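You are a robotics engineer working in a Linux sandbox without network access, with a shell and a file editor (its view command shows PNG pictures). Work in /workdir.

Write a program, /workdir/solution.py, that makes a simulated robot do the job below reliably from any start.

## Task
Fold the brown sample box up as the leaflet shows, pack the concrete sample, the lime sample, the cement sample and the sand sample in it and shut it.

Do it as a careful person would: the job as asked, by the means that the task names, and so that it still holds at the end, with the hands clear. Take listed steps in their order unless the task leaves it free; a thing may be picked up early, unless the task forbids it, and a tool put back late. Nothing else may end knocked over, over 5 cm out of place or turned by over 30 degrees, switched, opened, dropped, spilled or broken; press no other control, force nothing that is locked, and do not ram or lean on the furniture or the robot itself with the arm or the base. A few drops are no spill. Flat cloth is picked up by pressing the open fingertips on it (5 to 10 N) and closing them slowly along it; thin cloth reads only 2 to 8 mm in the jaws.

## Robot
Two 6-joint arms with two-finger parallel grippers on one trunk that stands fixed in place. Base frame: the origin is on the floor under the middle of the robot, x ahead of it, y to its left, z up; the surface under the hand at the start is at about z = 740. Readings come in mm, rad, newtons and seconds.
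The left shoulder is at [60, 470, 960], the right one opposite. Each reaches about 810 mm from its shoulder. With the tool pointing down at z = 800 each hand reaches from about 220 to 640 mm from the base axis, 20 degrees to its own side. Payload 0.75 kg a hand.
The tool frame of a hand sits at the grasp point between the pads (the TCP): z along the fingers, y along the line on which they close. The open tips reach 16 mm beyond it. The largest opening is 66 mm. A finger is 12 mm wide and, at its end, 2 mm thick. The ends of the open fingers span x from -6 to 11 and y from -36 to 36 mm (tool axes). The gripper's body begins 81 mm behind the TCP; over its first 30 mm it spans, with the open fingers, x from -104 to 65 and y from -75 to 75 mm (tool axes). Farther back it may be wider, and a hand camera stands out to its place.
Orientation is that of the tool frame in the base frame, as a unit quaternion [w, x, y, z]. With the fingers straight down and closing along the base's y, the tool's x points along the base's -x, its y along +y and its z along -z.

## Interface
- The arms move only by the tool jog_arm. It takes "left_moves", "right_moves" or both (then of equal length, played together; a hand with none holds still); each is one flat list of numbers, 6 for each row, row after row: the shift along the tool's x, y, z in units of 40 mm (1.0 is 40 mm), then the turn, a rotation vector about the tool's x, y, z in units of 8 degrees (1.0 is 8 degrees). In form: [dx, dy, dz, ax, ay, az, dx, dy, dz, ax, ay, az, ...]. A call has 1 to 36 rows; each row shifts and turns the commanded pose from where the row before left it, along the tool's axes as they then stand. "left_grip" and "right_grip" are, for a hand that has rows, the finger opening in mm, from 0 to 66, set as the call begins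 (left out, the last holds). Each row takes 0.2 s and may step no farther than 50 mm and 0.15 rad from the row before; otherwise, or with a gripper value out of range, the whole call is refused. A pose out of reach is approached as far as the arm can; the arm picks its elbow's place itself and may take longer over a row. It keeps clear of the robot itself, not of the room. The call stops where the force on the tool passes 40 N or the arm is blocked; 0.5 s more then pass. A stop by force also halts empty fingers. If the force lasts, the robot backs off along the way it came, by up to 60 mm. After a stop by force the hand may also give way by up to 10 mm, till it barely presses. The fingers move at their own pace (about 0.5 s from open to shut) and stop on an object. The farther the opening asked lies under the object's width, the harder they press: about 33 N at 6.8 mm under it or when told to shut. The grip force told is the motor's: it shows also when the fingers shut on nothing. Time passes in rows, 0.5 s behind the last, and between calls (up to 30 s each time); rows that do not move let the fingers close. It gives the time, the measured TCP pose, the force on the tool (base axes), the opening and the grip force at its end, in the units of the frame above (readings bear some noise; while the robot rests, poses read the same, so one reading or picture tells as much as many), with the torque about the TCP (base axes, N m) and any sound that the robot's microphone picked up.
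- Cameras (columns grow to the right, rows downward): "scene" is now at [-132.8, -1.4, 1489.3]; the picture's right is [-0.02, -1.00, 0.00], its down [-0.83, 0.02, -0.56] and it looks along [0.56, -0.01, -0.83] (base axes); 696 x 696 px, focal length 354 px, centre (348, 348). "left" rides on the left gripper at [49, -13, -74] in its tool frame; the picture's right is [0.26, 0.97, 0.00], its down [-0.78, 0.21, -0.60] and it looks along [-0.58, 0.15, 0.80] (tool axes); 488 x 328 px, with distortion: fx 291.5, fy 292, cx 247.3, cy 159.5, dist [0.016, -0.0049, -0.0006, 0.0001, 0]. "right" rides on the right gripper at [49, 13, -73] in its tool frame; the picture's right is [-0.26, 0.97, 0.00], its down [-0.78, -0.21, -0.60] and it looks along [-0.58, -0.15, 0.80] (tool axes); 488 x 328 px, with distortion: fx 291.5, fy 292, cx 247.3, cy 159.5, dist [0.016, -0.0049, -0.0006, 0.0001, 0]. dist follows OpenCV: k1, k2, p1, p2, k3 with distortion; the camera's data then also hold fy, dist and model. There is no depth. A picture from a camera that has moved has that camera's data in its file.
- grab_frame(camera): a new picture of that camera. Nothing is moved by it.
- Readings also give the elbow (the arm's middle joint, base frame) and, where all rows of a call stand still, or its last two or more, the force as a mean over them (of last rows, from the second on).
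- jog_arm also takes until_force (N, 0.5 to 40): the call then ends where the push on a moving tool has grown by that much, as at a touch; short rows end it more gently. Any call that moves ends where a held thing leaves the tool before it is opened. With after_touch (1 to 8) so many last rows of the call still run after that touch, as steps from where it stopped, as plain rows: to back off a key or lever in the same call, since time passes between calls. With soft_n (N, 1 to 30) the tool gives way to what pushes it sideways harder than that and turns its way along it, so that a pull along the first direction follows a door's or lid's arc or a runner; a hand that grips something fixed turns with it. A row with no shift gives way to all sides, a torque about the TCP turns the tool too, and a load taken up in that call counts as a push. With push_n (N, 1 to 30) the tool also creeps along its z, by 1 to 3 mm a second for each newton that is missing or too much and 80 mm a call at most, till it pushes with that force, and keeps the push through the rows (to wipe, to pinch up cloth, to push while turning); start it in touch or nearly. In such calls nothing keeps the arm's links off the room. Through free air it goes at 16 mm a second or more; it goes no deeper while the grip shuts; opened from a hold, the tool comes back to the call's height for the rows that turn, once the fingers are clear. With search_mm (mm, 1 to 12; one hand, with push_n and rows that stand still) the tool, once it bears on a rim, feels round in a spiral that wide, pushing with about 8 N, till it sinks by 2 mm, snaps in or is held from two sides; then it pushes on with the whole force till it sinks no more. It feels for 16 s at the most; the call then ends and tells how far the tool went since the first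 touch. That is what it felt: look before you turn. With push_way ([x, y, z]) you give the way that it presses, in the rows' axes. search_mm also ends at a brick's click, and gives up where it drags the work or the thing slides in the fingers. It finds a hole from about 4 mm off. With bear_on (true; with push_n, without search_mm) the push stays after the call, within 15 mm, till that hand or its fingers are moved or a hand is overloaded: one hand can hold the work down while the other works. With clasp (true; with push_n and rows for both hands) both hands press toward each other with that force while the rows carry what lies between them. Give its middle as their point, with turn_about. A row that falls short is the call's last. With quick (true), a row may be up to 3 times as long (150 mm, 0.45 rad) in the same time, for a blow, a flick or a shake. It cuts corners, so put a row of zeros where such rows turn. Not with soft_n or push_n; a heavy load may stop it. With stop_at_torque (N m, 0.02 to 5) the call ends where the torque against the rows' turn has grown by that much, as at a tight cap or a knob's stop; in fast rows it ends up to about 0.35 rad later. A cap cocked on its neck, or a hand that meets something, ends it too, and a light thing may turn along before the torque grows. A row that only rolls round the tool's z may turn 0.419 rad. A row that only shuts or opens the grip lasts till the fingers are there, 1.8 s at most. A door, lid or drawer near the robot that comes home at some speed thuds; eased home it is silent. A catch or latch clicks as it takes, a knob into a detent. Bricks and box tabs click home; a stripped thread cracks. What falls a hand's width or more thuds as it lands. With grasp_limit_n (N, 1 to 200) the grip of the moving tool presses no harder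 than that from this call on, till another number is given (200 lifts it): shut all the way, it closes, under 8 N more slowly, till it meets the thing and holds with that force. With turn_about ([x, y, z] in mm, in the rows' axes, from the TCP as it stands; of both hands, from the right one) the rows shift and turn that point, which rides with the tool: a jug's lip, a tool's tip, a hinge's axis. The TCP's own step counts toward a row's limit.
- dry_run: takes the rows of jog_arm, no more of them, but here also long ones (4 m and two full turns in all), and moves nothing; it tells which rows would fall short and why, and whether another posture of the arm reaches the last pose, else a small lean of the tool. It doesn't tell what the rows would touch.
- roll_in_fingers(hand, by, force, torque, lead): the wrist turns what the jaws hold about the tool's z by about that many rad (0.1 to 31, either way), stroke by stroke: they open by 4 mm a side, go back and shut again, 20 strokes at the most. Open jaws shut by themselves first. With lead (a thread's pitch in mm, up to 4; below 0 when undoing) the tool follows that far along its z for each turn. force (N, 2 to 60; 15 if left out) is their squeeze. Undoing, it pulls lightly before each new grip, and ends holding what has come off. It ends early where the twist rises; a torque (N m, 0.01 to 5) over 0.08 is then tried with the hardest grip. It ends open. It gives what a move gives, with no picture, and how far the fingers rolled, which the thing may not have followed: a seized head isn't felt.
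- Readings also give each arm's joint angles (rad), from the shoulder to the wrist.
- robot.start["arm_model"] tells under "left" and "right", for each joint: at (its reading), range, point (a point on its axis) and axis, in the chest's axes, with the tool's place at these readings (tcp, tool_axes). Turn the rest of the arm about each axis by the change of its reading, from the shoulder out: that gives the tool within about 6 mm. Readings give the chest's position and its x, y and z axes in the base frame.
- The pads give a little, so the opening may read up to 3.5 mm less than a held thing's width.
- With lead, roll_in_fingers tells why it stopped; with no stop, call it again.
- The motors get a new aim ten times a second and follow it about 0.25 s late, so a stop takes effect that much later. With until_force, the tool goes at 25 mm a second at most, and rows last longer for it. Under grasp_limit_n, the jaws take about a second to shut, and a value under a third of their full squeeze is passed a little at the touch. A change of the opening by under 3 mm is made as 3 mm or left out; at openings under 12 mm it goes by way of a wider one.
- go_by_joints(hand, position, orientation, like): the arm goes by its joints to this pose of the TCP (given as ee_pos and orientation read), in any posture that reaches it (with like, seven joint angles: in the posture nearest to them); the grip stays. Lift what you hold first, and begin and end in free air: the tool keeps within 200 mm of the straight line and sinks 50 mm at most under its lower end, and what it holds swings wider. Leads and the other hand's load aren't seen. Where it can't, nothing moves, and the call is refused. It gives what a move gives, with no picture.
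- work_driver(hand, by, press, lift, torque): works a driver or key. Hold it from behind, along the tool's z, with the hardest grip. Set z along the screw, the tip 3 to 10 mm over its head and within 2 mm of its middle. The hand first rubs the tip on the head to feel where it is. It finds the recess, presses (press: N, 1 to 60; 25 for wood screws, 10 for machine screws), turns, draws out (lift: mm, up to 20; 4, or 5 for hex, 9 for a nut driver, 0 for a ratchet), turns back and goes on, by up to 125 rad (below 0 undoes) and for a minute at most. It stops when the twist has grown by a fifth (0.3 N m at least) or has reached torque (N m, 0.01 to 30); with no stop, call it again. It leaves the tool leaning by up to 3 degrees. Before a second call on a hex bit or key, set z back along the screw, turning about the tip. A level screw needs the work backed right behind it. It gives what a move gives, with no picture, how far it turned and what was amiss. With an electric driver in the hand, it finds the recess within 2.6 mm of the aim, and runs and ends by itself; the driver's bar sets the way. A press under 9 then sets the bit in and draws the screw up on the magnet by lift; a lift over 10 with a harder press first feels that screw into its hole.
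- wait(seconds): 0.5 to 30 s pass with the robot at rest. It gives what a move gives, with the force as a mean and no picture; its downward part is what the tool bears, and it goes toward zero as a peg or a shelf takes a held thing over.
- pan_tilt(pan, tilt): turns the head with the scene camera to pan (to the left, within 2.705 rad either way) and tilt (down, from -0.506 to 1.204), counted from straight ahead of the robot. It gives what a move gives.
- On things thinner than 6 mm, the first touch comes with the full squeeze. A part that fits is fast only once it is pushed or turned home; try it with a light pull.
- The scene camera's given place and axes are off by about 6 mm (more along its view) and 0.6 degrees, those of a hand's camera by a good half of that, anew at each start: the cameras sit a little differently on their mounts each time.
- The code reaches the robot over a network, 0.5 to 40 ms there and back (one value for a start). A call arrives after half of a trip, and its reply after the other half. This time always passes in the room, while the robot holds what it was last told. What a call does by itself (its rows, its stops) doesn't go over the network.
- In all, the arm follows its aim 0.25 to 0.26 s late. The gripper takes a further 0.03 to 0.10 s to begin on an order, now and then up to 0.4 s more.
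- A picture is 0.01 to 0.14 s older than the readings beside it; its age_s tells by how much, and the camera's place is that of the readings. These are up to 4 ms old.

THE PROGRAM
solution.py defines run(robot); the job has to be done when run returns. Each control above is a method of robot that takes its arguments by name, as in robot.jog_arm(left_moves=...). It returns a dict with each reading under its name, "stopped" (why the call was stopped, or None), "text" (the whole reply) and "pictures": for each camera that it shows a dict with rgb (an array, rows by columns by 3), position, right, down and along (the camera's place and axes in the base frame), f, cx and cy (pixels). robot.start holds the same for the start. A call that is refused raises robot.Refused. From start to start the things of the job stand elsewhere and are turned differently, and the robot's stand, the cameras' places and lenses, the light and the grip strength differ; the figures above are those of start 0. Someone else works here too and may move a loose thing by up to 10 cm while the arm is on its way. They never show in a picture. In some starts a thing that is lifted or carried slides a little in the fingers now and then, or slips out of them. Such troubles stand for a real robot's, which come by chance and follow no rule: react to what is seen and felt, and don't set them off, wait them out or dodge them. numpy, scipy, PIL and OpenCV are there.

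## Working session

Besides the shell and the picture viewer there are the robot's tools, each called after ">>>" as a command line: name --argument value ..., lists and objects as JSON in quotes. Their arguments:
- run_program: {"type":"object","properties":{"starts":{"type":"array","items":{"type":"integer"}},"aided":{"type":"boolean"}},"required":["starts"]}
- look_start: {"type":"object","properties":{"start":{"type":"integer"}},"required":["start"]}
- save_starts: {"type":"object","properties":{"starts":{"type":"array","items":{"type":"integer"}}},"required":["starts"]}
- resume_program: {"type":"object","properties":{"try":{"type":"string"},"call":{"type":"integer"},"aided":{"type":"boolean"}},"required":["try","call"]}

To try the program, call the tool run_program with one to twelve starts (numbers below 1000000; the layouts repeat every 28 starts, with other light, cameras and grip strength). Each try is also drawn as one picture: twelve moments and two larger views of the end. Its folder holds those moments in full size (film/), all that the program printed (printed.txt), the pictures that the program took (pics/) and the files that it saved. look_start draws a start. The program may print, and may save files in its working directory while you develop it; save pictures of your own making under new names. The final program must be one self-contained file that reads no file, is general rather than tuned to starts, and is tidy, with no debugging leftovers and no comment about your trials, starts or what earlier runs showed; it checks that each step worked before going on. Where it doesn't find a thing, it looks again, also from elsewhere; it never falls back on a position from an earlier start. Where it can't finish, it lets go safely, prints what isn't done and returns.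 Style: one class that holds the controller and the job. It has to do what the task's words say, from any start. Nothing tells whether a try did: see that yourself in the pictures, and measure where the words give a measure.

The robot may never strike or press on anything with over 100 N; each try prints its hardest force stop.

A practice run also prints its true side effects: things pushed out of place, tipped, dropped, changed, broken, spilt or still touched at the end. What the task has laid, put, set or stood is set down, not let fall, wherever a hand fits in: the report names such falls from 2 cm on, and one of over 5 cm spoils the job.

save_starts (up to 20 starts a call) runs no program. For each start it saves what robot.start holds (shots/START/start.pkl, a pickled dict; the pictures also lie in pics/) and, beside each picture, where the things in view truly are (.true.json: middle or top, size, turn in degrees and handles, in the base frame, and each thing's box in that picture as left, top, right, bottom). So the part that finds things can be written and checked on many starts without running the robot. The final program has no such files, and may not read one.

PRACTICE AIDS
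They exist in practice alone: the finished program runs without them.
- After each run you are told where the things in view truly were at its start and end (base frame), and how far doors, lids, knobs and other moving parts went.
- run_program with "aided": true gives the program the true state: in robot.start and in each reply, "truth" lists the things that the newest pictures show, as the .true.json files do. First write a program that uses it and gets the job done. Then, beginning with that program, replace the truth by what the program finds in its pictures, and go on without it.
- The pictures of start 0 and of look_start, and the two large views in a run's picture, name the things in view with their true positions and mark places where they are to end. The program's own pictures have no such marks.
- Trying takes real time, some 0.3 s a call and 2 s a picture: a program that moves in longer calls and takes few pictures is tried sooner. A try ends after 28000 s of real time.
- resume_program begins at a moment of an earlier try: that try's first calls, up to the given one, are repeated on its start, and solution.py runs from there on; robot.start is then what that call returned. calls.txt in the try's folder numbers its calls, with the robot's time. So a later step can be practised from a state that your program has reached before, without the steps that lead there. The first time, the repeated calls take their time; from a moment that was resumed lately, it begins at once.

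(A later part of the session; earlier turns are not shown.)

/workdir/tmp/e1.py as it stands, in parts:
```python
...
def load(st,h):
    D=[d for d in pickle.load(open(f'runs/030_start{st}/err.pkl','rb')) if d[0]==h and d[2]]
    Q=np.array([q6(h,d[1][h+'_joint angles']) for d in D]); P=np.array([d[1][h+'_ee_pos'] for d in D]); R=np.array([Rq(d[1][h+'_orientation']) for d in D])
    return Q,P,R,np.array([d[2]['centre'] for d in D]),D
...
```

```bash
cd /workdir && cat src/e_tools.py src/x_run.py
```

```text
    # ---------------------------------------------------------------- working on the box

    def aim(self, point, axes, offset=TIP, force=ZERO):
        """An aim given in the box frame."""
        return self.at(*point), self.box_axes() @ axes, np.array(offset, float), self.box_axes() @ force

    def point_of(self, hand):
        """Where the tool's aimed point truly is."""
        tcp, axes = self.true_pose(hand)
        return tcp + axes @ self.aimed[hand][2]

    def own_side(self, hand):
        """The direction in the box frame that points to the hand's own side."""
        return -V if hand == self.front_hand else V

    def near_side(self):
        """The sign of u on the box's side that is nearer to the robot."""
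        return -1 if abs(wrap(self.box[2])) < 90 else 1

    def least_lean(self, hand, aims_at, lean=0, reach=REACH):
        """The least lean, from this one on, at which the hand reaches all of aims_at(lean)."""
        while lean < 46 and max(self.stretch(hand, aim) for aim in aims_at(lean)) > reach:
            lean += 2
        return lean

    def come_down(self, hand, aim, width, tolerance=4):
        """Go to an aim in free air from above."""
        self.travel({hand: aim}, {hand: width})
        if not self.holding_down:
            self.confirm_box(tolerance)
        self.move({hand: aim})
        self.settle(hand)

    def confirm_box(self, tolerance):
        """Make sure that the box still lies where it was last seen."""
        before = self.box.copy()
        if self.track([self.look('scene')]) < .6 or abs((self.box - before) * [1, 1, 2]).max() > tolerance:
            raise RuntimeError('the box has moved')

    def hold_down(self, hand, u, v, lean, force=18):
        """Keep the box in place with the shut fingertips of one hand."""
        def press(lean, z=CARD, force=0):
            return self.aim((u, v, z), leaning(towards, lean), (8, 0, 16), -UP * force)

        for inwards in np.arange(0, 1, .1):
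            towards = unit(self.own_side(hand) + U * self.near_side() * inwards)
            if self.stretch(hand, press(44)) < REACH - 20:
                break
        lean = self.least_lean(hand, lambda lean: [press(lean)], lean, REACH - 20)
        self.bear_down(hand, press(lean, CARD, force))

    def bear_down(self, hand, aim, width=0):
        """Set the fingertips down on an aim, and keep the box in place with its force."""
        self.park(*(set(HANDS) - {hand}))
        self.come_down(hand, (aim[0] + 17 * UP, *aim[1:3], ZERO), width)
        self.move({hand: [(aim[0] + UP, *aim[1:3], ZERO), aim]}, step=8)
        self.holding_down = hand, aim
        self.confirm_box(8)

    def finger(self, hand, v, z, width, tilt, push=0., lift=0.):
        """An aim on the box's middle line for a hand whose fingers close along v, with its top tilted to its
        own side. It is for the point between the tips that lies `width` / 2 towards that side."""
        outwards = self.own_side(hand)
        axes = leaning(U * self.near_side(), 0, outwards, tilt)
        return self.aim((0, v, z), axes, (2.5, width / 2 * np.sign(axes[:, 1] @ outwards), 16), UP * lift - outwards * push)

    def braced(self, force):
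        """The holding hand's aim, with this force in the box frame besides its press."""
        hand, (point, axes, offset, press) = self.holding_down
        return {hand: (point, axes, offset, press + self.box_axes() @ force)}

    def lift_off(self, *hands):
        """Ease off sideways first, so that nothing is flung or dragged, then lift the hands."""
        paths = {}
        for hand in hands:
            point, axes, offset, force = self.aimed[hand]
            self.trim[hand] = np.zeros(6)
            rest = np.r_[self.point_of(hand)[:2], point[2]], axes, offset
            paths[hand] = [(*rest, force * UP), (*rest, ZERO), self.above((*rest, ZERO), point[2] - TABLE + 25)]
        self.move(paths, step=15)
        if self.holding_down and self.holding_down[0] in hands:
            self.holding_down = None

    def clear_view(self):
        """Let go of the box, park both hands and take a scene picture."""
        if self.holding_down:
            self.lift_off(self.holding_down[0])
        self.park(*HANDS)
        return self.look('scene')

    def inspect(self, hand, u, v, way=None, elevation=56, distance=250):
        """A picture of a place on the box from a hand's camera that stands this way from it, by default
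        on the hand's own side."""
        way = self.own_side(hand) if way is None else way
        bearing = self.box[2] + np.degrees(np.arctan2(way[1], way[0]))
        for lower in range(0, 31, 3):
            aim = self.viewing_aim(hand, self.at(u, v, 20), bearing, elevation - lower, distance + 5 * lower)
            if self.stretch(hand, aim) < REACH:
                break
        self.travel({hand: aim}, {hand: OPEN}, height=min(aim[0][2] - TABLE, 110))
        self.wait(.5)
        return self.look(hand)

    def disagreement(self, views, options):
        """For each option (box pose, folds): the area in mm2 on which it is at odds with the views."""
        wrong = np.zeros(len(options))
        frames = [panel_frames(*option) for option in options]
        for view in views:
            points = np.vstack([on_panels(frame, RIM_PANEL[::4], RIM[::4, :3]) for frame in frames])
            size = np.array(view['card'].shape[::-1])
            low, high = (np.clip(bound(project(view, points), 0), 0, size - 1).astype(int) for bound in (np.min, np.max))
            stride = 1 if view['camera'] == 'scene' else 3
            pixels = np.mgrid[low[0]:high[0]:stride, low[1]:high[1]:stride].reshape(2, -1).T
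            card = np.clip(view['card'][pixels[:, 1], pixels[:, 0]] * 1.3 - .15, 0, 1)
            known = np.isfinite(card) & ~view['burnt'][pixels[:, 1], pixels[:, 0]]
            pixels, card = pixels[known], card[known]
            area = (stride * np.linalg.norm(self.at(0, 0, 0) - view['eye']) / view['focal'][0]) ** 2
            wrong += [abs(shows_card(view, frame, pixels) - card).sum() * area for frame in frames]
        return wrong

    def measure(self, views, *names):
        """Find the angles of these folds, which may be far from what is expected of them."""
        self.track(views)
        for name in names:
            angles = np.r_[self.folds.get(name, 0), np.arange(0, 121, 12)]
            wrong = self.disagreement(views, [(self.box, {**self.folds, name: angle}) for angle in angles])
            self.folds[name] = angles[np.argmin(wrong + 2 * abs(angles - angles[0]))]
        return self.track(views, names)

    def locate_box(self, view, least=.5):
        """Find the box anew, also if it has been pushed away."""
        if self.track([view], shift=6) > .8:
            return
        if not any(angle > 20 for angle in self.folds.values()):
            share = self.find_blank(view)
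        else:
            for span, twist in ((80, 24), (40, 12), (20, 6), (10, 3)):
                poses = [self.box + np.multiply(step, [span, span, twist]) for step in np.array([*np.ndindex(3, 3, 3)]) - 1]
                self.box = poses[self.disagreement([view], [(pose, self.folds) for pose in poses]).argmin()]
            share = self.track([view], shift=10, radii=(20, 12, 6, 3))
        if share < least:
            raise RuntimeError('the box is not where it can be made out')

    def back_is_up(self):
        return sum(self.folds.get(name, 0) for name in BACK) > 35

    def working_pose(self, edge):
        """Where the box should lie for work on a card's edge this far beyond its middle line: the least
        and the greatest x, and y and yaw. A near edge lies well on the table, or well over its rim."""
        yaw = 0 if self.near_side() < 0 else 180
        y = (10 if self.back_is_up() else 65) * SIDE[self.front_hand]
        needed = np.array([[u, y + v * cos_sin(yaw)[0], TABLE + z] for v in (-150, 0, 150, 280)
                           for u, z in ((150, 0), (208, 80))]) - (0 if edge > 0 else 30 * U)
        high = next((x for x in range(440, 300, -4) if self.leaflet_gap(needed + x * U).min() > 12), 300)
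        low = max(394, self.table_edge + 90)
        if edge > 0 or self.back_is_up():
            high = min(high, max(low + 12, 414))
        elif edge < 0 and self.table_edge - edge > 406:
            high = min(high, self.table_edge - edge - 12)
            low = min(low, high - 12)
        elif edge < 0:
            low = max(low, self.table_edge - edge + 14)
        if low + 12 > high:
            low = high - 12 if edge > 0 else low if edge < 0 else max(high - 12, 376)
        return low, max(high, low + 12), y, yaw

    def bring_box(self, edge=0):
        """Slide the box to where the next fold has room."""
        for _ in range(6):
            self.locate_box(self.clear_view())
            low, high, y, yaw = self.working_pose(edge)
            if low - 2 <= self.box[0] <= high + 2 and abs(self.box[1] - y) < 18 and abs(wrap(self.box[2] - yaw)) < 4.5:
                if not self.clear_space(self.box):
                    return
                continue
            goal = np.array([low + 6, y, self.box[2] + wrap(yaw - self.box[2])])
            if not self.clear_space(goal):
                (self.drag_box if self.folds.get('inner wall') == 90 else self.slide_box)(goal)
        raise RuntimeError('the box does not stay where it is put')

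    def drag_box(self, goal):
        """Take the box by its double front wall, and draw it to a pose."""
        def pinch(pose):
            self.box = pose
            return self.finger(hand, -67.5, 26, 0, 8)

        hand, start = self.front_hand, self.box
        self.come_down(hand, pinch(start), 28)
        self.move({hand: pinch(start)}, {hand: 0}, rows=6, grasp_limit_n=15)
        self.move({hand: [pinch(start + (goal - start) * t) for t in np.linspace(0, 1, 6)]}, step=10)
        self.lead(hand, [pinch(goal)] * 2)
        self.move({hand: pinch(goal)}, {hand: 0}, rows=4, grasp_limit_n=4)
        self.move({hand: pinch(goal)}, {hand: 28}, rows=3, grasp_limit_n=200)
        self.move({hand: self.above(pinch(goal), 80)}, step=15)

    def slide_box(self, goal, press=6., friction=.5):
        """Slide the box to a pose with one hand on its floor and one on its lid."""
        start, end = self.box.copy(), goal
        spots = {self.front_hand: -10 * V, self.lid_hand: 190 * V}

        def touch(hand, pose, z=CARD, force=ZERO):
            def leaned(lean):
                return point, turn(np.cross(UP, SHOULDER[hand] - point), lean) @ upright, TIP, force

            axes = turn(UP, pose[2])
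            point = np.array([*pose[:2], TABLE + z]) + axes @ spots[hand]
            upright = leaning(axes @ U * self.near_side(), 0)
            return leaned(self.least_lean(hand, lambda lean: [leaned(lean)], 10, REACH - 25))

        def both(pose, z=CARD + 1, force=0.):
            return {hand: touch(hand, pose, z, -UP * force) for hand in HANDS}

        def drag(hand):
            pull = unit(touch(hand, end)[0] - touch(hand, start)[0] + 1e-6) * friction
            return [touch(hand, start + (end - start) * t, CARD + 1, (pull - UP) * press) for t in np.linspace(0, 1, 6)]

        self.travel(both(start), dict.fromkeys(HANDS, 0))
        self.confirm_box(8)
        self.move(both(start, 20))
        self.settle(*HANDS)
        self.move(both(start), step=8)
        self.move(both(start, force=press))
        for _ in range(5):
            self.move({hand: drag(hand) for hand in HANDS}, step=8)
            self.box = goal.copy()
            self.locate_box(self.look('scene'), .3)
            miss = goal - self.box
            miss[2] = wrap(miss[2])
            if (abs(miss) < (5, 10, 2.5)).all() or (abs(miss) > (40, 40, 18)).any():
                break
            start, end = end, end + .8 * miss
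        self.lift_off(*HANDS)


    # ---------------------------------------------------------------- the job

    def let_go(self):
        """After a mishap: set down what is held, open the fingers, draw the hands back and park them."""
        if self.in_hand and self.reading[self.in_hand + '_width'] > 25:
            point, axes, offset, _ = self.aimed[self.in_hand]
            with suppress(RuntimeError):
                self.move({self.in_hand: (np.r_[point[:2], TABLE + 20], axes, offset, ZERO)}, step=5, until_force=20)
        self.holding_down = self.in_hand = None
        for hand in HANDS:
            tcp, axes = self.true_pose(hand)
            here = self.aimed[hand] = tcp + axes @ TIP, axes, TIP, ZERO
            self.trim[hand] = np.zeros(6)
            if here[0][2] < TABLE + 100 or self.card_gap(self.hand_cloud(hand, here)) < 15:
                width = self.reading[hand + '_width']
                self.move({hand: self.backed(here, 5)}, {hand: min(width + 10, OPEN) if width > 3 else 0}, rows=3, grasp_limit_n=200)
                self.move({hand: [self.backed(here, 45), self.above(self.backed(here, 45), 130)]}, step=15)
        self.park(*HANDS)

    def see_folding(self, scene):
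        """Find how far the folds that are being made have got."""
        if self.folding == FRONT:
            self.see_front()
        elif self.folding == BACK:
            self.see_lid([scene])
        elif 'flap' in self.folding:
            self.see_flap()
        elif self.folding:
            name, = self.folding
            hand = self.lid_hand if name[0] == 'wing' else self.front_hand
            self.measure([scene, self.inspect_panel(hand, name)], name)

    def take_stock(self):
        """After a mishap: find the box again, whose shape may have changed too."""
        scene, box, folds, found = self.look('scene'), self.box, self.folds, []
        for angles in [(), ()] + [(40, 10), (70, 30), (80, 70), (88, 92)] * (self.folding == BACK):
            if angles:
                self.box, self.folds = box, folds | dict(zip(BACK, angles))
            self.locate_box(scene, 0)
            self.see_folding(scene)
            found.append((self.track([scene]), self.box, dict(self.folds)))
            if found[-1][0] > .85:
                break
        _, self.box, self.folds = max(found, key=lambda item: item[0])

    def attempt(self, step, tries=6):
        """Do a step; if it goes wrong, let go, look and do it again. Gives the last trouble if it never works."""
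        troubles, trouble = (RuntimeError, ValueError, self.robot.Refused), None
        for _ in range(tries):
            try:
                if trouble:
                    self.let_go()
                if trouble and self.leaflet:
                    self.take_stock()
                step()
                return None
            except troubles as error:
                trouble = error
        with suppress(*troubles):
            self.let_go()
        return trouble

    def steps(self):
        """The job, in the leaflet's order."""
        return [('finding the flat box', self.calibrate),
                ('raising the near side', partial(self.fold_side, -1)),
                ('raising the far side', partial(self.fold_side, 1)),
                ('folding the front ears in', lambda: self.fold_ears(self.front_hand)),
                ('folding the back ears in', lambda: self.fold_ears(self.lid_hand)),
                ('rolling the front wall over the ears', self.fold_front),
                ('raising the near wing', partial(self.fold_wing, -1)),
                ('raising the far wing', partial(self.fold_wing, 1)),
                ('raising the flap', self.fold_flap),
                ('raising the back wall', self.raise_back_wall),
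                ('packing the samples', self.pack),
                ('shutting the lid', self.shut)]

    def do_job(self):
        steps = self.steps()
        for i, (_, step) in enumerate(steps):
            if trouble := self.attempt(step):
                print(f'Stopped, as {trouble}. Not done: {", ".join(name for name, _ in steps[i:])}.')
                return
        print('The box is folded, packed and shut.')


def run(robot):
    BoxPacker(robot).do_job()
```

```bash
cd /workdir && cat dev.py job_std.py job.py mk.py tr.sh st.sh tmp/front.py; ls | head -50; ls -d runs/* 2>/dev/null | tail -5
```

```text
# ======================================================== dev harness
import pickle, traceback, time
np.set_printoptions(precision=1, suppress=True, linewidth=220)
LOG = []
def log(*a):
    LOG.append(' '.join(str(x) for x in a)); open('log.txt', 'w').write('\n'.join(LOG) + '\n')
def short(n): return n.replace('brown sample box', '').strip()
ABBR = {'left side': 'S-', 'right side': 'S+', 'left back ear': 'BE-', 'right back ear': 'BE+', 'left front ear': 'FE-', 'right front ear': 'FE+',
        'front wall': 'fw', 'wall top': 'wt', 'inner wall': 'iw', 'back wall': 'bw', 'lid': 'lid', 'left lid wing': 'W-', 'right lid wing': 'W+', 'lid flap': 'fl'}
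class Dev(BoxPacker):
    split = (); tries = 3; folding = []; to_pack = SAMPLES
    def __init__(s, robot):
        s.calls = 0; s.stage = 0; s.T = {}; s.seen = {}; s.shown = {}; s.quiet = False; s.tag = ''
        class Cnt:
            def __getattr__(_, k):
                f = getattr(robot, k)
                if not callable(f) or isinstance(f, type): return f
                def g(**kw): s.calls += 1; return f(**kw)
                return g
        if 'STATE' in globals():
            s.robot = Cnt(); s.reading = {}; s.in_step = True; s.__dict__.update(pickle.loads(STATE)); s.pics = []
            if 'clock' not in s.reading: s.reading = {'text': '', 'stopped': None}; s.wait(.5)
        else: super().__init__(Cnt()); s.note(robot.start)
        s.states = {}; s.pics = []
    def note(s, r):
        super().note(r); s.seen = {short(t['name']): t for t in r.get('truth', [])}; s.T.update(s.seen)
    def state(s):
        o = ''
        if '' in s.T:
            t = s.T['']; b = (*t['centre'][:2], t['yaw'], t['tilt'])
            if s.shown.get('b') is None or np.abs(np.array(b) - s.shown['b']).max() > .6: o += f"box({b[0]:.0f},{b[1]:.0f},{b[2]:.1f},t{b[3]:.0f}) "; s.shown['b'] = np.array(b)
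        for n, t in s.seen.items():
            if 'now' in t and abs(t['now'] - s.shown.get(n, 0)) > .9: o += f"{ABBR[n]}={t['now']:.0f} "; s.shown[n] = t['now']
        return o + ' '.join(l for l in s.reading['text'].split('\n') if 'heard' in l) + (s.reading['stopped'] or '')
    def show(s, hands):
        o = f"[{s.reading['clock']:.0f}] {s.tag} "; B = s.box_axes(); I = lambda v: '(' + ','.join(f'{x:.0f}' for x in np.round(v) + 0) + ')'
        for h in hands:
            p, R = s.true_pose(h); a = s.aimed[h]; at = p + R @ a[2]
            o += f"{h[0]}{I(B.T @ (at - s.at(0, 0, 0)))}e{I(B.T @ (at - a[0]))}"
            if s.reading[h + '_width'] < 64: o += f"w{s.reading[h + '_width']:.0f}"
            if a[3].any(): o += f"F{I(B.T @ s.reading[h + '_contact_force'])}"
            o += ' '
        log(o + s.state()); s.tag = ''
    def move(s, paths, *a, **k):
        import sys
        s.tag = s.tag or f'{sys._getframe(1).f_code.co_name}'
        n = max(len(p) if isinstance(p, list) else 1 for p in paths.values())
        if s.tag in s.split and n > 1:
            t = s.tag
            for i in range(n): s.tag = t; s.move({h: p[min(i, len(p) - 1)] if isinstance(p, list) else p for h, p in paths.items()}, *a, **k)
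            return
        try: super().move(paths, *a, **k)
        finally:
            if not s.quiet and (s.tag not in ('travel', 'settle', 'come_down') or s.reading['stopped']): s.show(paths)
            elif not s.quiet and (t := s.state()): log(s.tag, t)
            s.tag = ''
    def wait(s, t):
        super().wait(t)
        if not s.quiet and t > 1: log(f'wait{t}', s.state())
    def view_of(s, c, p):
        v = super().view_of(c, p); s.pics.append((c, p, {k: x for k, x in s.reading.items() if k not in ('pictures', 'text')}, s.calls, s.box.copy(), dict(s.folds), dict(s.T))); return v
    def track(s, views, free=(), **k):
        r = super().track(views, free, **k)
        if not s.quiet: log('track', [v['camera'] for v in views], f'{r:.2f}', s.box, ' '.join(f'{n}={s.folds[n]:.0f}' for n in free), s.state())
        return r
    def go(s, steps):
        try:
            for i, f in enumerate(steps + [None]):
                if i < s.stage: continue
                s.stage = i
                s.states[i] = (s.calls, pickle.dumps({**{k: v for k, v in s.__dict__.items() if k not in ('robot', 'reading', 'states', 'pics', 'split')}, 'reading': {k: v for k, v in s.reading.items() if k not in ('pictures', 'truth', 'arm_model')}}))
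                log(f'=== stage {i} after call {s.calls}')
                def g():
                    try: s.quiet = i == 0; f()
                    except Exception as e: s.quiet = False; log('TROUBLE', ' < '.join(x.name for x in traceback.extract_tb(e.__traceback__)[:0:-1] if x.name not in ('move', 'jog'))[:90], repr(e)[:200]); raise
                    s.quiet = False
                    if i == 0 and hasattr(s, "shares"): log('shares', min(s.shares), s.box, s.state(), s.table_edge, s.leaflet)
                if f and (t := s.attempt(g, s.tries)): log('GAVE UP', t); return
        except Exception: log(traceback.format_exc(limit=-3)[-500:])
        finally: pickle.dump(s.states, open('states.pkl', 'wb')); pickle.dump(s.pics, open('pics.pkl', 'wb'))
def run(robot):
    s=Dev(robot); s.split=()
    s.go([f for _,f in s.steps()])
def run(robot):
    s=Dev(robot); s.split=('lift_end',); s.tries=1
    s.go([f for _,f in s.steps()][:6])
import sys,pickle,glob
src=''.join(open(f).read() for f in sorted(glob.glob('src/[a-y]_*.py')))+open('dev.py').read()
if len(sys.argv)>2:
    S=pickle.load(open(f'runs/{sys.argv[1]}/states.pkl','rb')); c,b=S[int(sys.argv[2])]
    if len(sys.argv)>3: d=pickle.loads(b); d['stage']=int(sys.argv[3]); b=pickle.dumps(d)
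    src+=f'STATE={b!r}\n'; print('resume at call',c)
open('solution.py','w').write(src+open('job.py').read()); compile(open('solution.py').read(),'s','exec')
#!/bin/bash
# tr.sh RUN: troubles per start
cd /workdir; for d in runs/$1_start*; do echo "## $d: $(grep '=== stage' $d/log.txt | tail -1)"; awk '/=== stage/{s=$3} /TROUBLE/{print s": "$0}' $d/log.txt | sed "s/TROUBLE //; s/RuntimeError//; s/ (the readings.*//; s/; the commanded.*//; s/ < /</g" | cut -c1-170; done
#!/bin/bash
# st.sh RUN START STAGE: that stage's log
cd /workdir; sed 's/  */ /g' runs/$1_start$2/log.txt | awk -v k=$3 '/=== stage/{p=($3==k)} p' | sed 's/; the commanded.*//; s/ (the readings.*//' | cut -c1-${W:-150}
import sys,re,glob
for d in sys.argv[1:]:
    for f in sorted(glob.glob(f'runs/{d}_start*/log.txt')):
        L=open(f).read().split('=== stage 5')
        if len(L)<2: continue
        st={'fw':0,'wt':0,'iw':0}; o=[]; last=None; mx=dict(st)
        for l in L[1].split('=== stage 6')[0].split('\n'):
            m=re.match(r'\[\d+\] (\w+)',l); tag=m and m.group(1)
            tag={'lead':last,'swing_edge':'raise_panel'}.get(tag,tag)
            if tag and tag!=last:
                if last in('crease_wall_top','raise_panel','roll_front','pinch_front','click_front','bend_front_over'): o.append(f"{last[:5]} {st['fw']},{st['wt']},{st['iw']}(max {mx['fw']},{mx['wt']},{mx['iw']})")
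                last=tag; mx=dict(st)
            for k,v in re.findall(r'\b(fw|wt|iw)=(-?\d+)',l): st[k]=int(v); mx[k]=max(mx[k],int(v))
        print(f[5:-8],' | '.join(o[:6]))
allmock.sh
dev.py
ed.py
fit0.py
job.py
job_lid.py
job_std.py
last.sh
lg.sh
lib0.py
lib1.py
lib2.py
mk.py
mock.py
mont.py
pics
runs
shots
solution.py
src
st.sh
start0
tmp
tr.sh
v.sh
runs/080_start38
runs/080_start39
runs/080_start41
runs/080_start42
runs/081_start32
```

```bash
cd /workdir && W=130 ./st.sh 080 36 7 | head -70
```

```text
=== stage 7 after call 521
track ['scene'] 0.84 [ 390.6 64.4 -175.9] 
track ['scene'] 0.83 [ 391.1 64.4 -176.1] 
[1005] drag_box l(3,-73,24)e(3,-5,-2)w10 box(392,69,-176.0,t1) iw=86 
[1007] drag_box l(0,-69,26)e(0,-1,0)w10 box(405,65,180.0,t2) 
[1009] lead l(-1,-67,26)e(-1,1,0)w10 box(407,63,-180.0,t3) 
[1010] lead l(1,-68,25)e(1,-1,-1)w10 box(404,65,180.0,t2) 
[1011] drag_box l(2,-69,25)e(2,-1,-1)w10 box(403,65,180.0,t2) 
[1013] drag_box l(2,-69,25)e(2,-2,-1)w28 box(403,65,180.0,t0) 
[1014] drag_box l(-1,-68,79)e(-1,-1,-1)w28 
track ['scene'] 0.84 [ 403. 65.8 -180.3] 
track ['scene'] 0.88 [ 403.5 65.9 -180.3] 
[1028] bear_down l(34,164,3)e(-2,-2,0)w0F(1,2,21) 
track ['scene'] 0.82 [ 405.1 65.4 -180.8] 
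[1037] swing_edge r(-131,185,3)e(-2,2,4)w63F(13,8,17) 
[1039] swing_edge r(-122,182,3)e(2,-1,4)F(-28,-6,-1) l(34,165,4)e(-2,-1,1)w0F(8,4,23) 
[1041] swing_edge r(-112,186,25)e(1,3,0)F(-22,-4,4) box(405,63,178.0,t0) W-=39 
[1043] raise_panel r(-132,185,38)e(-1,2,-2) l(37,165,3)e(1,-1,0)w0F(2,1,20) box(405,64,178.0,t0) W-=15 
track ['right', 'scene'] 0.80 [ 405.7 64.8 -181.9] 
track ['right', 'scene'] 0.80 [ 406.2 64.7 -182.1] ('wing', -1)=86 
[1060] swing_edge r(-108,183,22)e(1,0,3) 
[1062] swing_edge r(-93,181,13)e(7,-2,-6)F(-5,-3,-4) l(34,165,4)e(0,-2,1)w0F(4,2,24) 
[1062] swing_edge r(-78,166,14)e(22,-17,-5)F(-8,-6,-4) 
[1064] lead r(-90,177,28)e(5,-6,5)F(2,2,-2) 
[1065] lead r(-84,178,29)e(5,-5,4)F(8,6,1) 
[1066] lead r(-79,182,22)e(3,-1,-2)F(7,5,1) 
[1066] lead r(-74,185,18)e(3,2,-5)F(9,6,1) 
[1067] lead r(-76,188,17)e(-4,5,-3)F(6,5,1) 
[1068] lead r(-70,191,8)e(-2,8,-7)F(-2,-2,2) 
[1069] lead r(-73,192,4)e(-9,9,-4)F(-4,-6,3) 
[1070] lead r(-73,192,6)e(-8,9,-3)F(-6,-4,-2) 
[1071] raise_panel r(-72,191,5)e(-9,8,0)F(-4,-3,5) 
wait2 
[1078] raise_panel r(-115,186,73)e(5,3,-17) l(33,164,3)e(0,-2,1)w0F(2,-1,22) W-=12 
[1080] lift_off l(39,156,9)e(5,-8,-19)w0 box(401,68,179.0,t0) 
track ['scene'] 0.82 [ 400.1 69.1 -180.5] 
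track ['scene', 'right'] 0.81 [ 400.2 68.4 -180.7] 
track ['scene', 'right'] 0.85 [ 400.2 68.4 -180.7] ('wing', -1)=86 
TROUBLE check_fold < fold_wing RuntimeError('the card has sprung back too far')
track ['scene'] 0.84 [ 399.3 69.2 -180.2] 
track ['scene', 'right'] 0.85 [ 399.9 69.1 -180.8] 
track ['scene', 'right'] 0.85 [ 400. 69.1 -180.8] ('wing', -1)=75 
track ['scene'] 0.84 [ 399. 69.1 -180.5] 
track ['scene'] 0.84 [ 398.8 69.1 -180.4] 
track ['scene', 'right'] 0.85 [ 399.7 69.2 -180.7] 
track ['scene', 'right'] 0.85 [ 399.7 69.2 -180.7] ('wing', -1)=85 
track ['scene'] 0.84 [ 399.3 69.2 -180.2] 
track ['scene'] 0.83 [ 399.7 69.2 -180.3] 
track ['scene'] 0.85 [ 398.8 69.4 -180.3] 
[1117] bear_down l(33,163,4)e(-2,-3,1)w0F(-2,6,19) box(401,69,179.0,t0) 
track ['scene'] 0.81 [ 401.9 69.8 -181.2] 
[1126] swing_edge r(-109,183,24)e(0,0,5) 
[1127] swing_edge r(-94,182,16)e(5,-1,-3)F(-10,-8,-4) l(33,164,3)e(-1,-3,1)w0F(6,-3,25) 
[1128] swing_edge r(-78,167,19)e(22,-16,0)F(-8,-6,-4) 
[1129] lead r(-90,176,30)e(5,-7,7)F(8,6,1) 
[1130] lead r(-83,178,25)e(6,-5,0)F(3,0,2) 
[1131] lead r(-79,182,24)e(4,-1,-1)F(3,2,1) 
[1132] lead r(-75,186,18)e(2,3,-5)F(8,6,1) 
[1133] lead r(-75,189,15)e(-3,6,-5)F(9,6,1) 
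[1134] lead r(-72,191,9)e(-4,8,-6)F(-3,-2,1) 
[1135] lead r(-76,193,6)e(-12,10,-3)F(-3,-4,4) 
[1135] lead r(-73,193,6)e(-9,10,-3)F(-9,-6,1) 
[1136] raise_panel r(-74,193,5)e(-11,10,0)F(-3,0,13) 
wait2 
[1143] raise_panel r(-117,186,72)e(4,3,-18) l(34,164,3)e(-1,-3,0)w0F(4,-5,24) W-=11 
[1145] lift_off l(39,158,9)e(5,-6,-19)w0 box(398,73,179.0,t0) 
track ['scene'] 0.77 [ 396.3 73.5 -180.2] 
track ['scene'] 0.78 [ 395.8 73.5 -180. ] 
track ['scene', 'right'] 0.76 [ 396.5 72.5 -180.4] 
track ['scene', 'right'] 0.83 [ 396.5 72.5 -180.4] ('wing', -1)=82 
```

```bash
cd /workdir && W=170 ./st.sh 081 32 5 | head -120
```

```text
=== stage 5 after call 296
[638] lift_off l(3,-51,26)e(0,-1,-2)w0 box(408,66,180.0,t0) 
track ['scene'] 0.99 [ 407.2 67.5 -179.9] 
track ['scene'] 1.00 [ 407.4 67.5 -179.9] 
[652] bear_down r(-1,52,3)e(-1,-3,0)w0F(0,0,28) box(409,67,180.0,t0) 
track ['scene'] 1.00 [ 408. 68.5 -179.8] 
[659] lift_end l(2,-170,2)e(2,-2,3) 
[660] lift_end l(2,-170,2)e(2,-2,3)F(6,-5,15) 
[661] lift_end l(0,-163,2)e(0,0,3)F(6,-12,10) r(0,54,3)e(-1,-2,0)w0F(-4,0,25) 
[661] lift_end l(0,-162,3)e(0,0,1)F(-1,-11,-5) 
[662] lift_end l(-1,-162,7)e(-1,0,1)F(-1,-11,-5) box(409,66,180.0,t0) fw=2 
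[663] lift_end l(-1,-162,10)e(-1,-1,-1)F(-1,-10,-5) iw=2 wt=2 fw=3 
[664] lift_end l(1,-160,15)e(1,0,-2)F(1,-11,-5) iw=4 wt=4 fw=4 
[664] lift_end l(11,-139,27)e(11,19,3)F(-1,2,-4) wt=0 iw=0 fw=-0 
[665] lift_end l(11,-137,34)e(11,18,2)F(1,0,-5) 
[666] lift_end l(12,-134,42)e(12,17,2)F(1,0,-5) 
[667] lift_end l(11,-129,49)e(11,17,0)F(1,-1,-4) 
[668] lift_end l(12,-124,58)e(12,15,-1)F(0,-1,-5) 
[669] lift_end l(11,-117,66)e(11,12,-1)F(0,0,-5) 
[670] lift_end l(12,-133,49)e(12,12,0)F(-2,1,3) r(0,53,4)e(0,-3,1)w0F(-2,-5,24) 
[671] lift_end l(7,-147,30)e(7,9,1)F(-1,0,3) r(0,53,4)e(0,-2,1)w0F(-3,-6,23) 
[672] lift_end l(3,-177,49)e(3,-1,-1) r(0,54,4)e(-1,-2,1)w0F(-3,-5,23) 
track ['left', 'scene'] 1.05 [ 408. 68.2 -179.8] front wall=1 wall top=-1 
track ['left', 'scene'] 1.02 [ 408.1 68.3 -179.8] front wall=-1 wall top=4 
track ['left', 'scene'] 1.03 [ 408. 68.3 -179.7] front wall=3 wall top=-4 
[684] lift_end l(0,-169,2)e(0,0,3) 
[685] lift_end l(1,-169,2)e(1,0,3)F(9,-7,18) 
[686] lift_end l(-4,-161,3)e(-4,1,4)F(7,-17,16) r(0,54,3)e(-1,-1,0)w0F(1,6,25) 
[687] lift_end l(-4,-161,3)e(-4,2,1)F(0,-14,0) 
[688] lift_end l(-4,-161,3)e(-4,1,-3)F(-1,-11,-6) 
[688] lift_end l(-4,-161,8)e(-4,0,-3)F(0,-12,-5) wt=2 fw=2 
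[689] lift_end l(-4,-160,15)e(-4,0,-3)F(0,-13,-4) iw=4 wt=4 fw=4 
[690] lift_end l(-4,-159,22)e(-4,-1,-2)F(0,-12,-3) iw=7 wt=8 fw=5 
[691] lift_end l(12,-130,33)e(12,25,0)F(1,0,-6) wt=-0 fw=0 iw=0 
[692] lift_end l(11,-128,40)e(11,23,0)F(0,0,-5) 
[693] lift_end l(12,-125,49)e(12,20,-1)F(1,1,-5) 
[694] lift_end l(11,-119,57)e(11,19,-1)F(-1,0,-5) 
[695] lift_end l(10,-113,64)e(10,17,-3)F(1,0,-5) 
[696] lift_end l(9,-126,48)e(9,19,-2)F(-2,2,3) r(0,54,3)e(-1,-2,1)w0F(4,0,24) 
[696] lift_end l(2,-146,30)e(2,11,1)F(0,1,2) r(0,54,3)e(-1,-1,0)w0F(4,2,26) 
[698] lift_end l(-1,-175,48)e(-1,1,-2) r(0,54,4)e(-1,-2,1)w0F(3,3,26) 
track ['left', 'scene'] 1.04 [ 408.4 67.8 -179.8] front wall=1 wall top=-1 
track ['left', 'scene'] 1.00 [ 408.5 67.8 -179.9] front wall=-2 wall top=4 
track ['left', 'scene'] 1.04 [ 408.4 67.8 -179.8] front wall=3 wall top=-4 
[710] lift_end l(-2,-168,3)e(-2,1,4) 
[710] lift_end l(-3,-168,2)e(-3,1,3)F(8,-5,12) 
[712] lift_end l(-3,-161,3)e(-3,1,4)F(7,-17,10) r(0,53,4)e(-1,-2,1)w0F(2,7,26) 
[712] lift_end l(-3,-162,4)e(-3,1,2)F(-2,-13,-5) box(409,65,180.0,t0) 
[713] lift_end l(-3,-161,6)e(-3,1,0)F(-1,-13,-5) fw=2 
[714] lift_end l(-3,-161,11)e(-3,0,0)F(-1,-14,-5) box(410,65,180.0,t0) iw=3 wt=3 
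[714] lift_end l(-3,-159,18)e(-3,1,1)F(-1,-14,-3) iw=7 wt=8 fw=3 
[715] lift_end l(-3,-157,25)e(-3,1,1)F(2,-15,-2) iw=11 wt=12 
[716] lift_end l(-3,-152,34)e(-3,3,2)F(2,-12,0) iw=15 wt=20 fw=5 
[717] lift_end l(-3,-140,45)e(-3,11,5)F(-2,-7,-1) wt=40 
[718] lift_end l(14,-119,51)e(14,26,1)F(0,0,-5) fw=0 wt=14 iw=-2 
[719] lift_end l(12,-116,59)e(12,23,0)F(1,0,-5) 
[720] lift_end l(12,-111,65)e(12,19,-2)F(0,-1,-5) 
[721] lift_end l(11,-122,51)e(11,24,2)F(-1,1,2) r(0,54,4)e(-1,-2,1)w0F(2,1,28) 
[722] lift_end l(4,-143,30)e(4,13,2)F(-1,0,2) r(0,54,4)e(-1,-1,1)w0F(4,3,27) 
[723] lift_end l(-3,-174,49)e(-3,2,-1) r(0,54,4)e(-1,-1,1)w0F(3,2,26) 
track ['left', 'scene'] 0.99 [ 408.4 66.9 -179.8] front wall=4 wall top=7 
track ['left', 'scene'] 1.00 [ 408.3 67.2 -179.7] front wall=2 wall top=14 
track ['left', 'scene'] 0.99 [ 408.3 66.8 -179.8] front wall=6 wall top=3 
[735] swing_edge l(2,-165,2)e(2,2,1) 
[737] swing_edge l(1,-159,2)e(1,0,1)F(6,-9,5) r(-1,54,4)e(-2,-1,1)w0F(4,7,27) iw=-0 
[743] swing_edge l(2,-121,56)e(2,0,-4)F(1,-4,-4) iw=10 wt=38 fw=28 
[744] straddle l(0,-99,47)e(0,-3,1)w54F(-1,0,3) iw=7 wt=32 fw=27 
[746] straddle l(-1,-106,26)e(-1,-1,0)w38F(-2,0,3) wt=30 fw=26 
[747] straddle l(-1,-109,17)e(-1,-2,1)w30F(2,-4,3) wt=29 
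[748] straddle l(-2,-109,12)e(-2,0,2)w23F(6,-8,6) wt=37 iw=9 fw=22 
[749] straddle l(-2,-109,9)e(-2,2,4)w18F(6,-9,11) wt=59 iw=11 fw=12 
[750] straddle l(-1,-109,6)e(-1,2,1)w16F(5,-6,10) box(410,66,180.0,t0) iw=4 wt=92 fw=4 
[751] straddle l(-2,-111,6)e(-2,-1,1)w11F(4,-7,10) iw=5 wt=100 fw=-0 
wait3 
[756] straddle l(3,-118,9)e(3,0,-3)w35 iw=2 wt=55 fw=6 
[758] straddle l(1,-128,39)e(1,0,-1)w55 
[761] straddle l(-2,-128,86)e(-2,-1,1)w55 
track ['left', 'scene'] 0.98 [ 408.9 67. -179.7] front wall=7 wall top=54 
track ['left', 'scene'] 0.98 [ 408.9 67.2 -179.7] front wall=9 wall top=52 
track ['left', 'scene'] 0.97 [ 408.9 66.8 -179.7] front wall=15 wall top=45 
[775] swing_edge l(0,-124,2)e(0,-2,0) 
[776] swing_edge l(3,-113,1)e(3,2,-1)F(6,-12,4) r(-1,53,4)e(-3,-2,1)w0F(2,4,28) fw=12 wt=60 
[780] swing_edge l(3,-98,27)e(3,2,-4)F(1,-6,-3) wt=56 fw=54 
[783] raise_panel l(2,-156,17)e(2,0,-3) r(0,53,3)e(-2,-2,1)w0F(2,1,27) fw=24 
track ['left', 'scene'] 0.76 [ 410.1 65.7 -180. ] 
track ['left', 'scene'] 1.03 [ 410. 67.1 -179.9] front wall=25 
[797] swing_edge l(-2,-119,10)e(-2,0,2) 
[799] swing_edge l(-1,-108,10)e(-1,2,2)F(1,-4,3) r(0,53,4)e(-3,-2,1)w0F(2,4,26) fw=27 
[802] swing_edge l(-1,-84,30)e(-1,4,0)F(3,-8,-2) fw=71 FE-=85 FE+=86 
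[803] lead l(-1,-79,30)e(-1,1,-2)F(-10,2,-5) fw=78 FE-=87 FE+=88 
[804] lead l(2,-80,31)e(2,0,-1)F(-6,0,-5) 
[808] raise_panel l(1,-112,88)e(1,-1,-2) r(1,53,4)e(-2,-2,1)w0F(1,-1,26) fw=40 FE-=84 FE+=85 
track ['left', 'scene'] 0.98 [ 409.4 66.8 -179.8] front wall=40 wall top=55 
track ['left', 'scene'] 0.98 [ 409.3 66.8 -179.7] front wall=40 wall top=55 
track ['left', 'scene'] 0.70 [ 409.1 66.9 -179.6] front wall=42 wall top=-0 
[821] roll_front l(-1,-51,66)e(-1,4,5)w52F(6,-5,5) wt=76 iw=3 fw=70 S+=83 S-=81 
[822] straddle l(0,-66,42)e(0,-3,0)w50F(4,-6,6) wt=78 iw=4 fw=72 FE-=87 FE+=86 
[823] straddle l(-1,-63,40)e(-1,-2,-2)w50F(1,-2,-1) wt=81 fw=76 FE-=92 FE+=90 S-=82 
[824] straddle l(0,-59,38)e(0,-1,0)w47F(1,-4,-1) iw=6 fw=82 FE-=101 FE+=98 S+=85 S-=84 
[825] straddle l(0,-55,35)e(0,2,3)w47F(2,-4,2) wt=82 fw=89 FE-=110 FE+=107 S+=87 S-=87 
[827] straddle l(-3,-55,29)e(-3,2,3)w44F(5,-7,11) box(411,65,180.0,t0) wt=89 iw=12 fw=91 FE-=106 FE+=104 S+=91 S-=92 
[828] straddle l(-3,-56,28)e(-3,1,8)w38F(7,-10,18) wt=82 iw=29 FE-=104 FE+=103 
[831] straddle l(2,-57,5)e(2,0,-7)w33F(3,-5,6) box(411,66,180.0,t0) iw=48 fw=90 wt=98 FE-=90 FE+=90 S-=90 
[832] straddle l(3,-61,3)e(3,-2,-4)w28F(5,-7,5) box(411,65,180.0,t0) iw=56 
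[835] roll_front l(3,-63,4)e(3,-2,-3)w23 iw=69 fw=88 wt=91 S+=90 
[836] roll_front l(3,-62,4)e(3,0,-3)w22 iw=72 wt=89 
[838] roll_front l(2,-64,4)e(2,0,-4)w18 iw=88 wt=79 
[840] roll_front l(3,-69,5)e(3,-2,-4)w13 box(411,64,179.0,t0) fw=89 iw=99 wt=80 S-=89 
[842] roll_front l(3,-68,5)e(3,1,-4)w8 box(410,63,179.0,t0) wt=82 heard: click, click
[843] pinch_front l(2,-68,8)e(2,0,-3)w14 iw=96 
[845] pinch_front l(3,-68,10)e(3,0,-1)w8 box(409,64,180.0,t1) wt=83 
[847] pinch_front l(3,-68,9)e(3,0,-2)w8 box(409,63,180.0,t0) 
[848] pinch_front l(3,-67,9)e(3,1,-2)w9 
[849] pinch_front l(3,-68,9)e(3,1,-2)w9 
[850] pinch_front l(3,-68,9)e(3,1,-2)w24 
[852] pinch_front l(1,-70,77)e(1,-2,-3)w24 
[854] lift_off r(4,57,23)e(2,2,-5)w0 box(410,64,180.0,t0) 
track ['scene'] 0.99 [ 408.2 66.1 -179.6] 
track ['scene'] 0.98 [ 408.4 65.8 -179.8] 
[868] click_front l(-3,-65,50)e(-3,0,3)w40 
```

```bash
cd /workdir && cat tmp/show2.py; cat tmp/t3.py; cat src/c_sight.py
```

```text
"""show2.py RUN:call ...: zoomed scene pictures"""
import sys,pickle,cv2,numpy as np
ims=[]
for a in sys.argv[1:]:
    run,n=a.split(':'); P=pickle.load(open(f'/workdir/runs/{run}/pics.pkl','rb')); S=pickle.load(open(f'/workdir/runs/{run}/states.pkl','rb'))
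    if n.startswith('s'): st,k=map(int,n[1:].split('+')); p=[p for p in P if p[3]>S[st][0]][k]
    else: p=[p for p in P if p[3]>=int(n)][0]
    im=np.ascontiguousarray(p[1]['rgb'][...,::-1]); im=cv2.resize(im[270:385,266:437],(488,328),interpolation=cv2.INTER_CUBIC) if p[0]=='scene' else im.copy()
    cv2.putText(im,f'{run} {p[3]}',(4,16),0,.5,(0,0,255),1); ims.append(im)
while len(ims)%3 and len(ims)>3: ims.append(0*ims[0])
cv2.imwrite('/workdir/tmp/m.png',np.vstack([np.hstack(ims[i:i+3]) for i in range(0,len(ims),3)]))
"""offline: measure on saved hand pictures of sides and wings"""
import pickle,cv2,numpy as np,sys,time
G={}; exec(open('/workdir/solution.py').read(),G); globals().update({k:v for k,v in G.items() if not k.startswith('__')})
for run in sys.argv[1:]:
    S=pickle.load(open(f'runs/{run}/states.pkl','rb')); P=pickle.load(open(f'runs/{run}/pics.pkl','rb')); o=[]
    for stage,kind,far in ((1,'side',-1),(2,'side',1),(6,'wing',-1),(7,'wing',1)):
        if stage not in S: continue
        s=BoxPacker.__new__(BoxPacker); s.__dict__.update(pickle.loads(S[stage][1])); name=(kind,-far*s.near_side())
        tn=('left ' if name[1]<0 else 'right ')+('side' if kind=='side' else 'lid wing')
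        Q=[p for p in P if S[stage][0]<p[3]<=S.get(stage+1,[9999])[0]]
        for i,p in enumerate(Q):
            if p[0]=='scene' or p[5].get(name,0) not in (15,83,90): continue
            q=Q[i+1] if p[5][name]==15 else Q[i-1]
            if q[0]!='scene': continue
            vs=[]
            for x in (p,q): s.reading=x[2]; vs.append(s.view_of(x[0],x[1]))
            s.box=p[4]; s.folds=dict(p[5]); s.measure(vs,name); t=p[6][tn]['now']
            o.append(f'{kind[0]}{far:+d}:{s.folds[name]:.0f}/{t:.0f}'+'!!'*int(abs(s.folds[name]-t)>8))
    print(run,*o)
    # ---------------------------------------------------------------- sight

    @staticmethod
    def axes_of(picture):
        axes = np.column_stack([picture['right'], picture['down'], picture['along']])
        return Rotation.from_matrix(axes).as_matrix()

    def look(self, camera):
        reply = self.robot.grab_frame(camera=camera)
        self.note(reply)
        return self.view_of(camera, reply['pictures'][camera])

    def view_of(self, camera, picture):
        """A picture made ready for measuring: undistorted, its colours set against the table's."""
        focal = np.array([picture['f'], picture.get('fy', picture['f'])])
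        centre = np.array([picture['cx'], picture['cy']])
        rgb = np.asarray(picture['rgb'], np.float32)
        if 'dist' in picture:
            matrix = np.array([[focal[0], 0, centre[0]], [0, focal[1], centre[1]], [0, 0, 1]])
            rgb = cv2.undistort(rgb, matrix, np.array(picture['dist'], float))
        view = {'camera': camera, 'focal': focal, 'centre': centre,
                'q': self.read_joints(camera) if camera in HANDS else None,
                'told': (np.array(picture['position'], float), self.axes_of(picture))}
        view = self.placed(view)
        if camera not in self.table_colour:
            grid = table_grid(np.arange(330, 530, 6), np.arange(-480, 480, 6))
            colours = sample(cv2.blur(rgb, (3, 3)), project(view, grid)).reshape(-1, 3)
            colours = colours[colours[:, 1] > .72 * np.nanpercentile(colours[:, 1], 80)]
            hue = colours[:, 0] / colours[:, 2]
            self.table_colour[camera] = np.median(colours[hue < np.percentile(hue, 5) * 1.15], 0)
        rgb = cv2.GaussianBlur(rgb, (0, 0), .7)
        view['burnt'] = rgb.min(2) > 249
        # Where the light has filled red and green, only the lack of blue is left to tell card by.
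        glare = np.clip((rgb[..., :2].min(2) - 247) / 5, 0, 1) * np.clip((250 - rgb[..., 2]) / 18, 0, .8)
        view['rgb'] = rgb = rgb / self.table_colour[camera]
        red, green, blue = cv2.split(cv2.blur(rgb, (3, 3)) + .01)
        other = ((green < .66) & (red < 1.2 * blue)) | (red > 1.45 * green) | (green > 1.6 * blue)
        other = cv2.dilate(other.astype(np.uint8), np.ones((3, 3) if camera == 'scene' else (7, 7)))
        card = (rgb[..., 0] - rgb[..., 2]) / .35
        view['card'] = np.where(other, np.nan, np.where(glare > 0, np.maximum(card, glare), card)).astype(np.float32)
        return view

    def placed(self, view, arm_error=None, camera_error=None):
        """The view with its camera where it truly is."""
        camera = view['camera']
        error = self.camera_error[camera] if camera_error is None else camera_error
        eye, axes = view['told']
        if camera in HANDS:
            read_tcp, read_axes = arm_links(camera, view['q'])[:2]
            tcp, true_axes = self.true_pose(camera, view['q'], arm_error)
            change = true_axes @ read_axes.T
            eye, axes = tcp + change @ (eye - read_tcp), change @ axes
        return {**view, 'eye': eye + axes @ error[:3], 'axes': axes @ spin(error[3:])}

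    @staticmethod
    def match_outline(view, frames, radius):
        """Pair points of the box's silhouette with the card's edge, sought `radius` pixels to either
        side. Gives the points' places in RIM, the edge's pixels, its normals, and how many were sought."""
        points = on_panels(frames, RIM_PANEL, RIM[:, :3])
        pixels = project(view, points)
        index = np.flatnonzero(np.isfinite(sample(view['card'], pixels)))
        if len(index) == 0:
            return index, np.zeros((0, 2)), np.zeros((0, 2)), 0
        ahead = on_panels(frames, RIM_PANEL[index], RIM[index, :3] + RIM[index, 3:])
        pixels = pixels[index]
        normals = (project(view, ahead) - pixels) @ np.array([[0, 1], [-1, 0]])
        normals /= np.linalg.norm(normals, axis=1)[:, None] + 1e-9
        broad = np.maximum(2.5, 4 * view['focal'][0] / np.linalg.norm(points[index] - view['eye'], axis=1))
        sides = [shows_card(view, frames, pixels + normals * np.reshape(reach, (-1, 1)))
                 for reach in (-broad, -.05, .05, broad)]
        edge = (sides[0] == sides[1]) & (sides[1] != sides[2]) & (sides[2] == sides[3])
        if not edge.any():
            return index[:0], np.zeros((0, 2)), np.zeros((0, 2)), 0
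        index, pixels = index[edge], pixels[edge]
        normals = normals[edge] * np.where(sides[1][edge], 1, -1)[:, None]
        steps = np.arange(-radius - 2.5, radius + 2.6, .5)
        profile = sample(view['card'], pixels[:, None] + normals[:, None] * steps[:, None])
        drop = profile[:, :-10] + profile[:, 2:-8] - profile[:, 8:-2] - profile[:, 10:]
        steps, sought = steps[5:-5], np.isfinite(drop[:, drop.shape[1] // 2]).sum()
        best = np.nan_to_num(drop * (1 - .3 * abs(steps) / radius)).argmax(1)
        window = np.clip(best[:, None] + np.arange(11), 0, profile.shape[1] - 1)
        cut = np.take_along_axis(profile, window, 1)
        inside, outside = cut[:, :2].mean(1), cut[:, -2:].mean(1)
        found = (inside - outside > .35) & (outside < .5) & np.isfinite(cut).all(1)
        share = (cut[found] - outside[found, None]) / (inside - outside)[found, None]
        shift = steps[best[found]] + .5 * (np.clip(share, 0, 1)[:, 1:-1].sum(1) - 4.5)
        return index[found], pixels[found] + normals[found] * shift[:, None], normals[found], sought

    def fit(self, model, start, mean, spread, radii):
        """Fit the numbers x so that the box's silhouette lies on the card's edges. model(x) gives
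        pairs of a view and panel frames. Returns x, its spread, and each view's share of edges met."""
        def misses(x):
            return [((project(view, on_panels(frames, RIM_PANEL[index], RIM[index, :3])) - pixels)
                     * normals).sum(1) for (view, frames), (index, pixels, normals, _) in zip(model(x), matches)]

        def residuals(scaled):
            miss = np.concatenate(misses(mean + scaled * spread))
            soft = max(.7, radius / 6)
            return np.r_[np.sign(miss) * np.sqrt(np.log1p((miss / soft) ** 2)) * .5, scaled]

        x = np.array(start, float)
        for radius in radii:
            matches = [self.match_outline(view, frames, radius * (.4 if view['camera'] == 'scene' else 1) + 1)
                       for view, frames in model(x)]
            result = least_squares(residuals, (x - mean) / spread, max_nfev=6, ftol=1e-3)
            x = mean + result.x * spread
        doubt = spread * np.sqrt(np.diag(np.linalg.inv(result.jac.T @ result.jac)))
        return x, doubt, [(abs(miss) < 1.5).sum() / max(match[3], 30) for miss, match in zip(misses(x), matches)]

    def track(self, views, free=(), shift=4., radii=(12, 6, 3)):
        """Update the box's pose, and the angles of the folds named in `free`, from these views.
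        Returns the share of the silhouette that the best of the views confirms."""
        def model(x):
            frames = panel_frames(x[:3], {**self.folds, **dict(zip(free, x[3:]))})
            return [(view, frames) for view in views]

        start = np.r_[self.box, [self.folds.get(name, 0) for name in free]]
        x, _, shares = self.fit(model, start, start, np.r_[shift, shift, shift / 2, [10] * len(free)], radii)
        self.box = x[:3]
        self.folds.update(zip(free, x[3:]))
        return max(shares)

    def find_blank(self, view):
        """Seek the flat blank all over the table. Returns how well it was found."""
        cell = 4.
        xs, ys = np.arange(40, 880, cell), np.arange(-660, 660, cell)
        card = np.nan_to_num(np.clip(sample(view['card'], project(view, table_grid(xs, ys))), 0, 1) - .5)
        ticks = np.arange(-64, 65) * cell
        flat = np.zeros((len(ticks),) * 2, np.float32)
        for panel in PANELS.values():
            for outline in panel[3]:
                corners = (np.array(outline) - [0, 60])[:, ::-1] / cell + 64
                cv2.fillConvexPoly(flat, np.round(corners * 16).astype(np.int32), 1, shift=4)
        pattern = 2 * flat - cv2.dilate(flat, np.ones((15, 15)))
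        found = []
        for yaw in range(0, 360, 4):
            turned = cv2.warpAffine(pattern, cv2.getRotationMatrix2D((64, 64), yaw, 1), flat.shape)
            _, score, _, (j, i) = cv2.minMaxLoc(cv2.matchTemplate(card, turned, cv2.TM_CCORR))
            found.append((score, *(np.array([xs[i + 64], ys[j + 64]]) - 60 * cos_sin(yaw + 90)), yaw))
        first = max(found)
        second = max(f for f in found if abs(wrap(f[3] - first[3])) > 90)
        self.folds, tried = {}, []
        for _, x, y, yaw in (first, second):
            self.box = np.array([x, y, wrap(yaw)], float)
            tried.append((self.track([view], shift=15, radii=(15, 8, 4, 3)), tuple(self.box)))
        share, box = max(tried)
        self.box = np.array(box)
        return share
```

```bash
cd /workdir && python3 - <<'E'
import pickle
P=pickle.load(open('runs/080_start36/pics.pkl','rb'))
print([(p[0],p[3]) for p in P if 521<p[3]<600])
E
python3 tmp/show2.py 080_start36:s7+3 080_start36:s7+4 080_start36:s7+5 080_start36:s7+6 080_start36:s7+7 080_start36:s7+8
```

```text
[('scene', 523), ('scene', 524), ('scene', 526), ('scene', 538), ('scene', 539), ('scene', 541), ('scene', 546), ('right', 557), ('scene', 558), ('scene', 579), ('right', 582), ('scene', 584), ('right', 587), ('right', 590), ('scene', 592), ('scene', 593), ('scene', 595)]
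```

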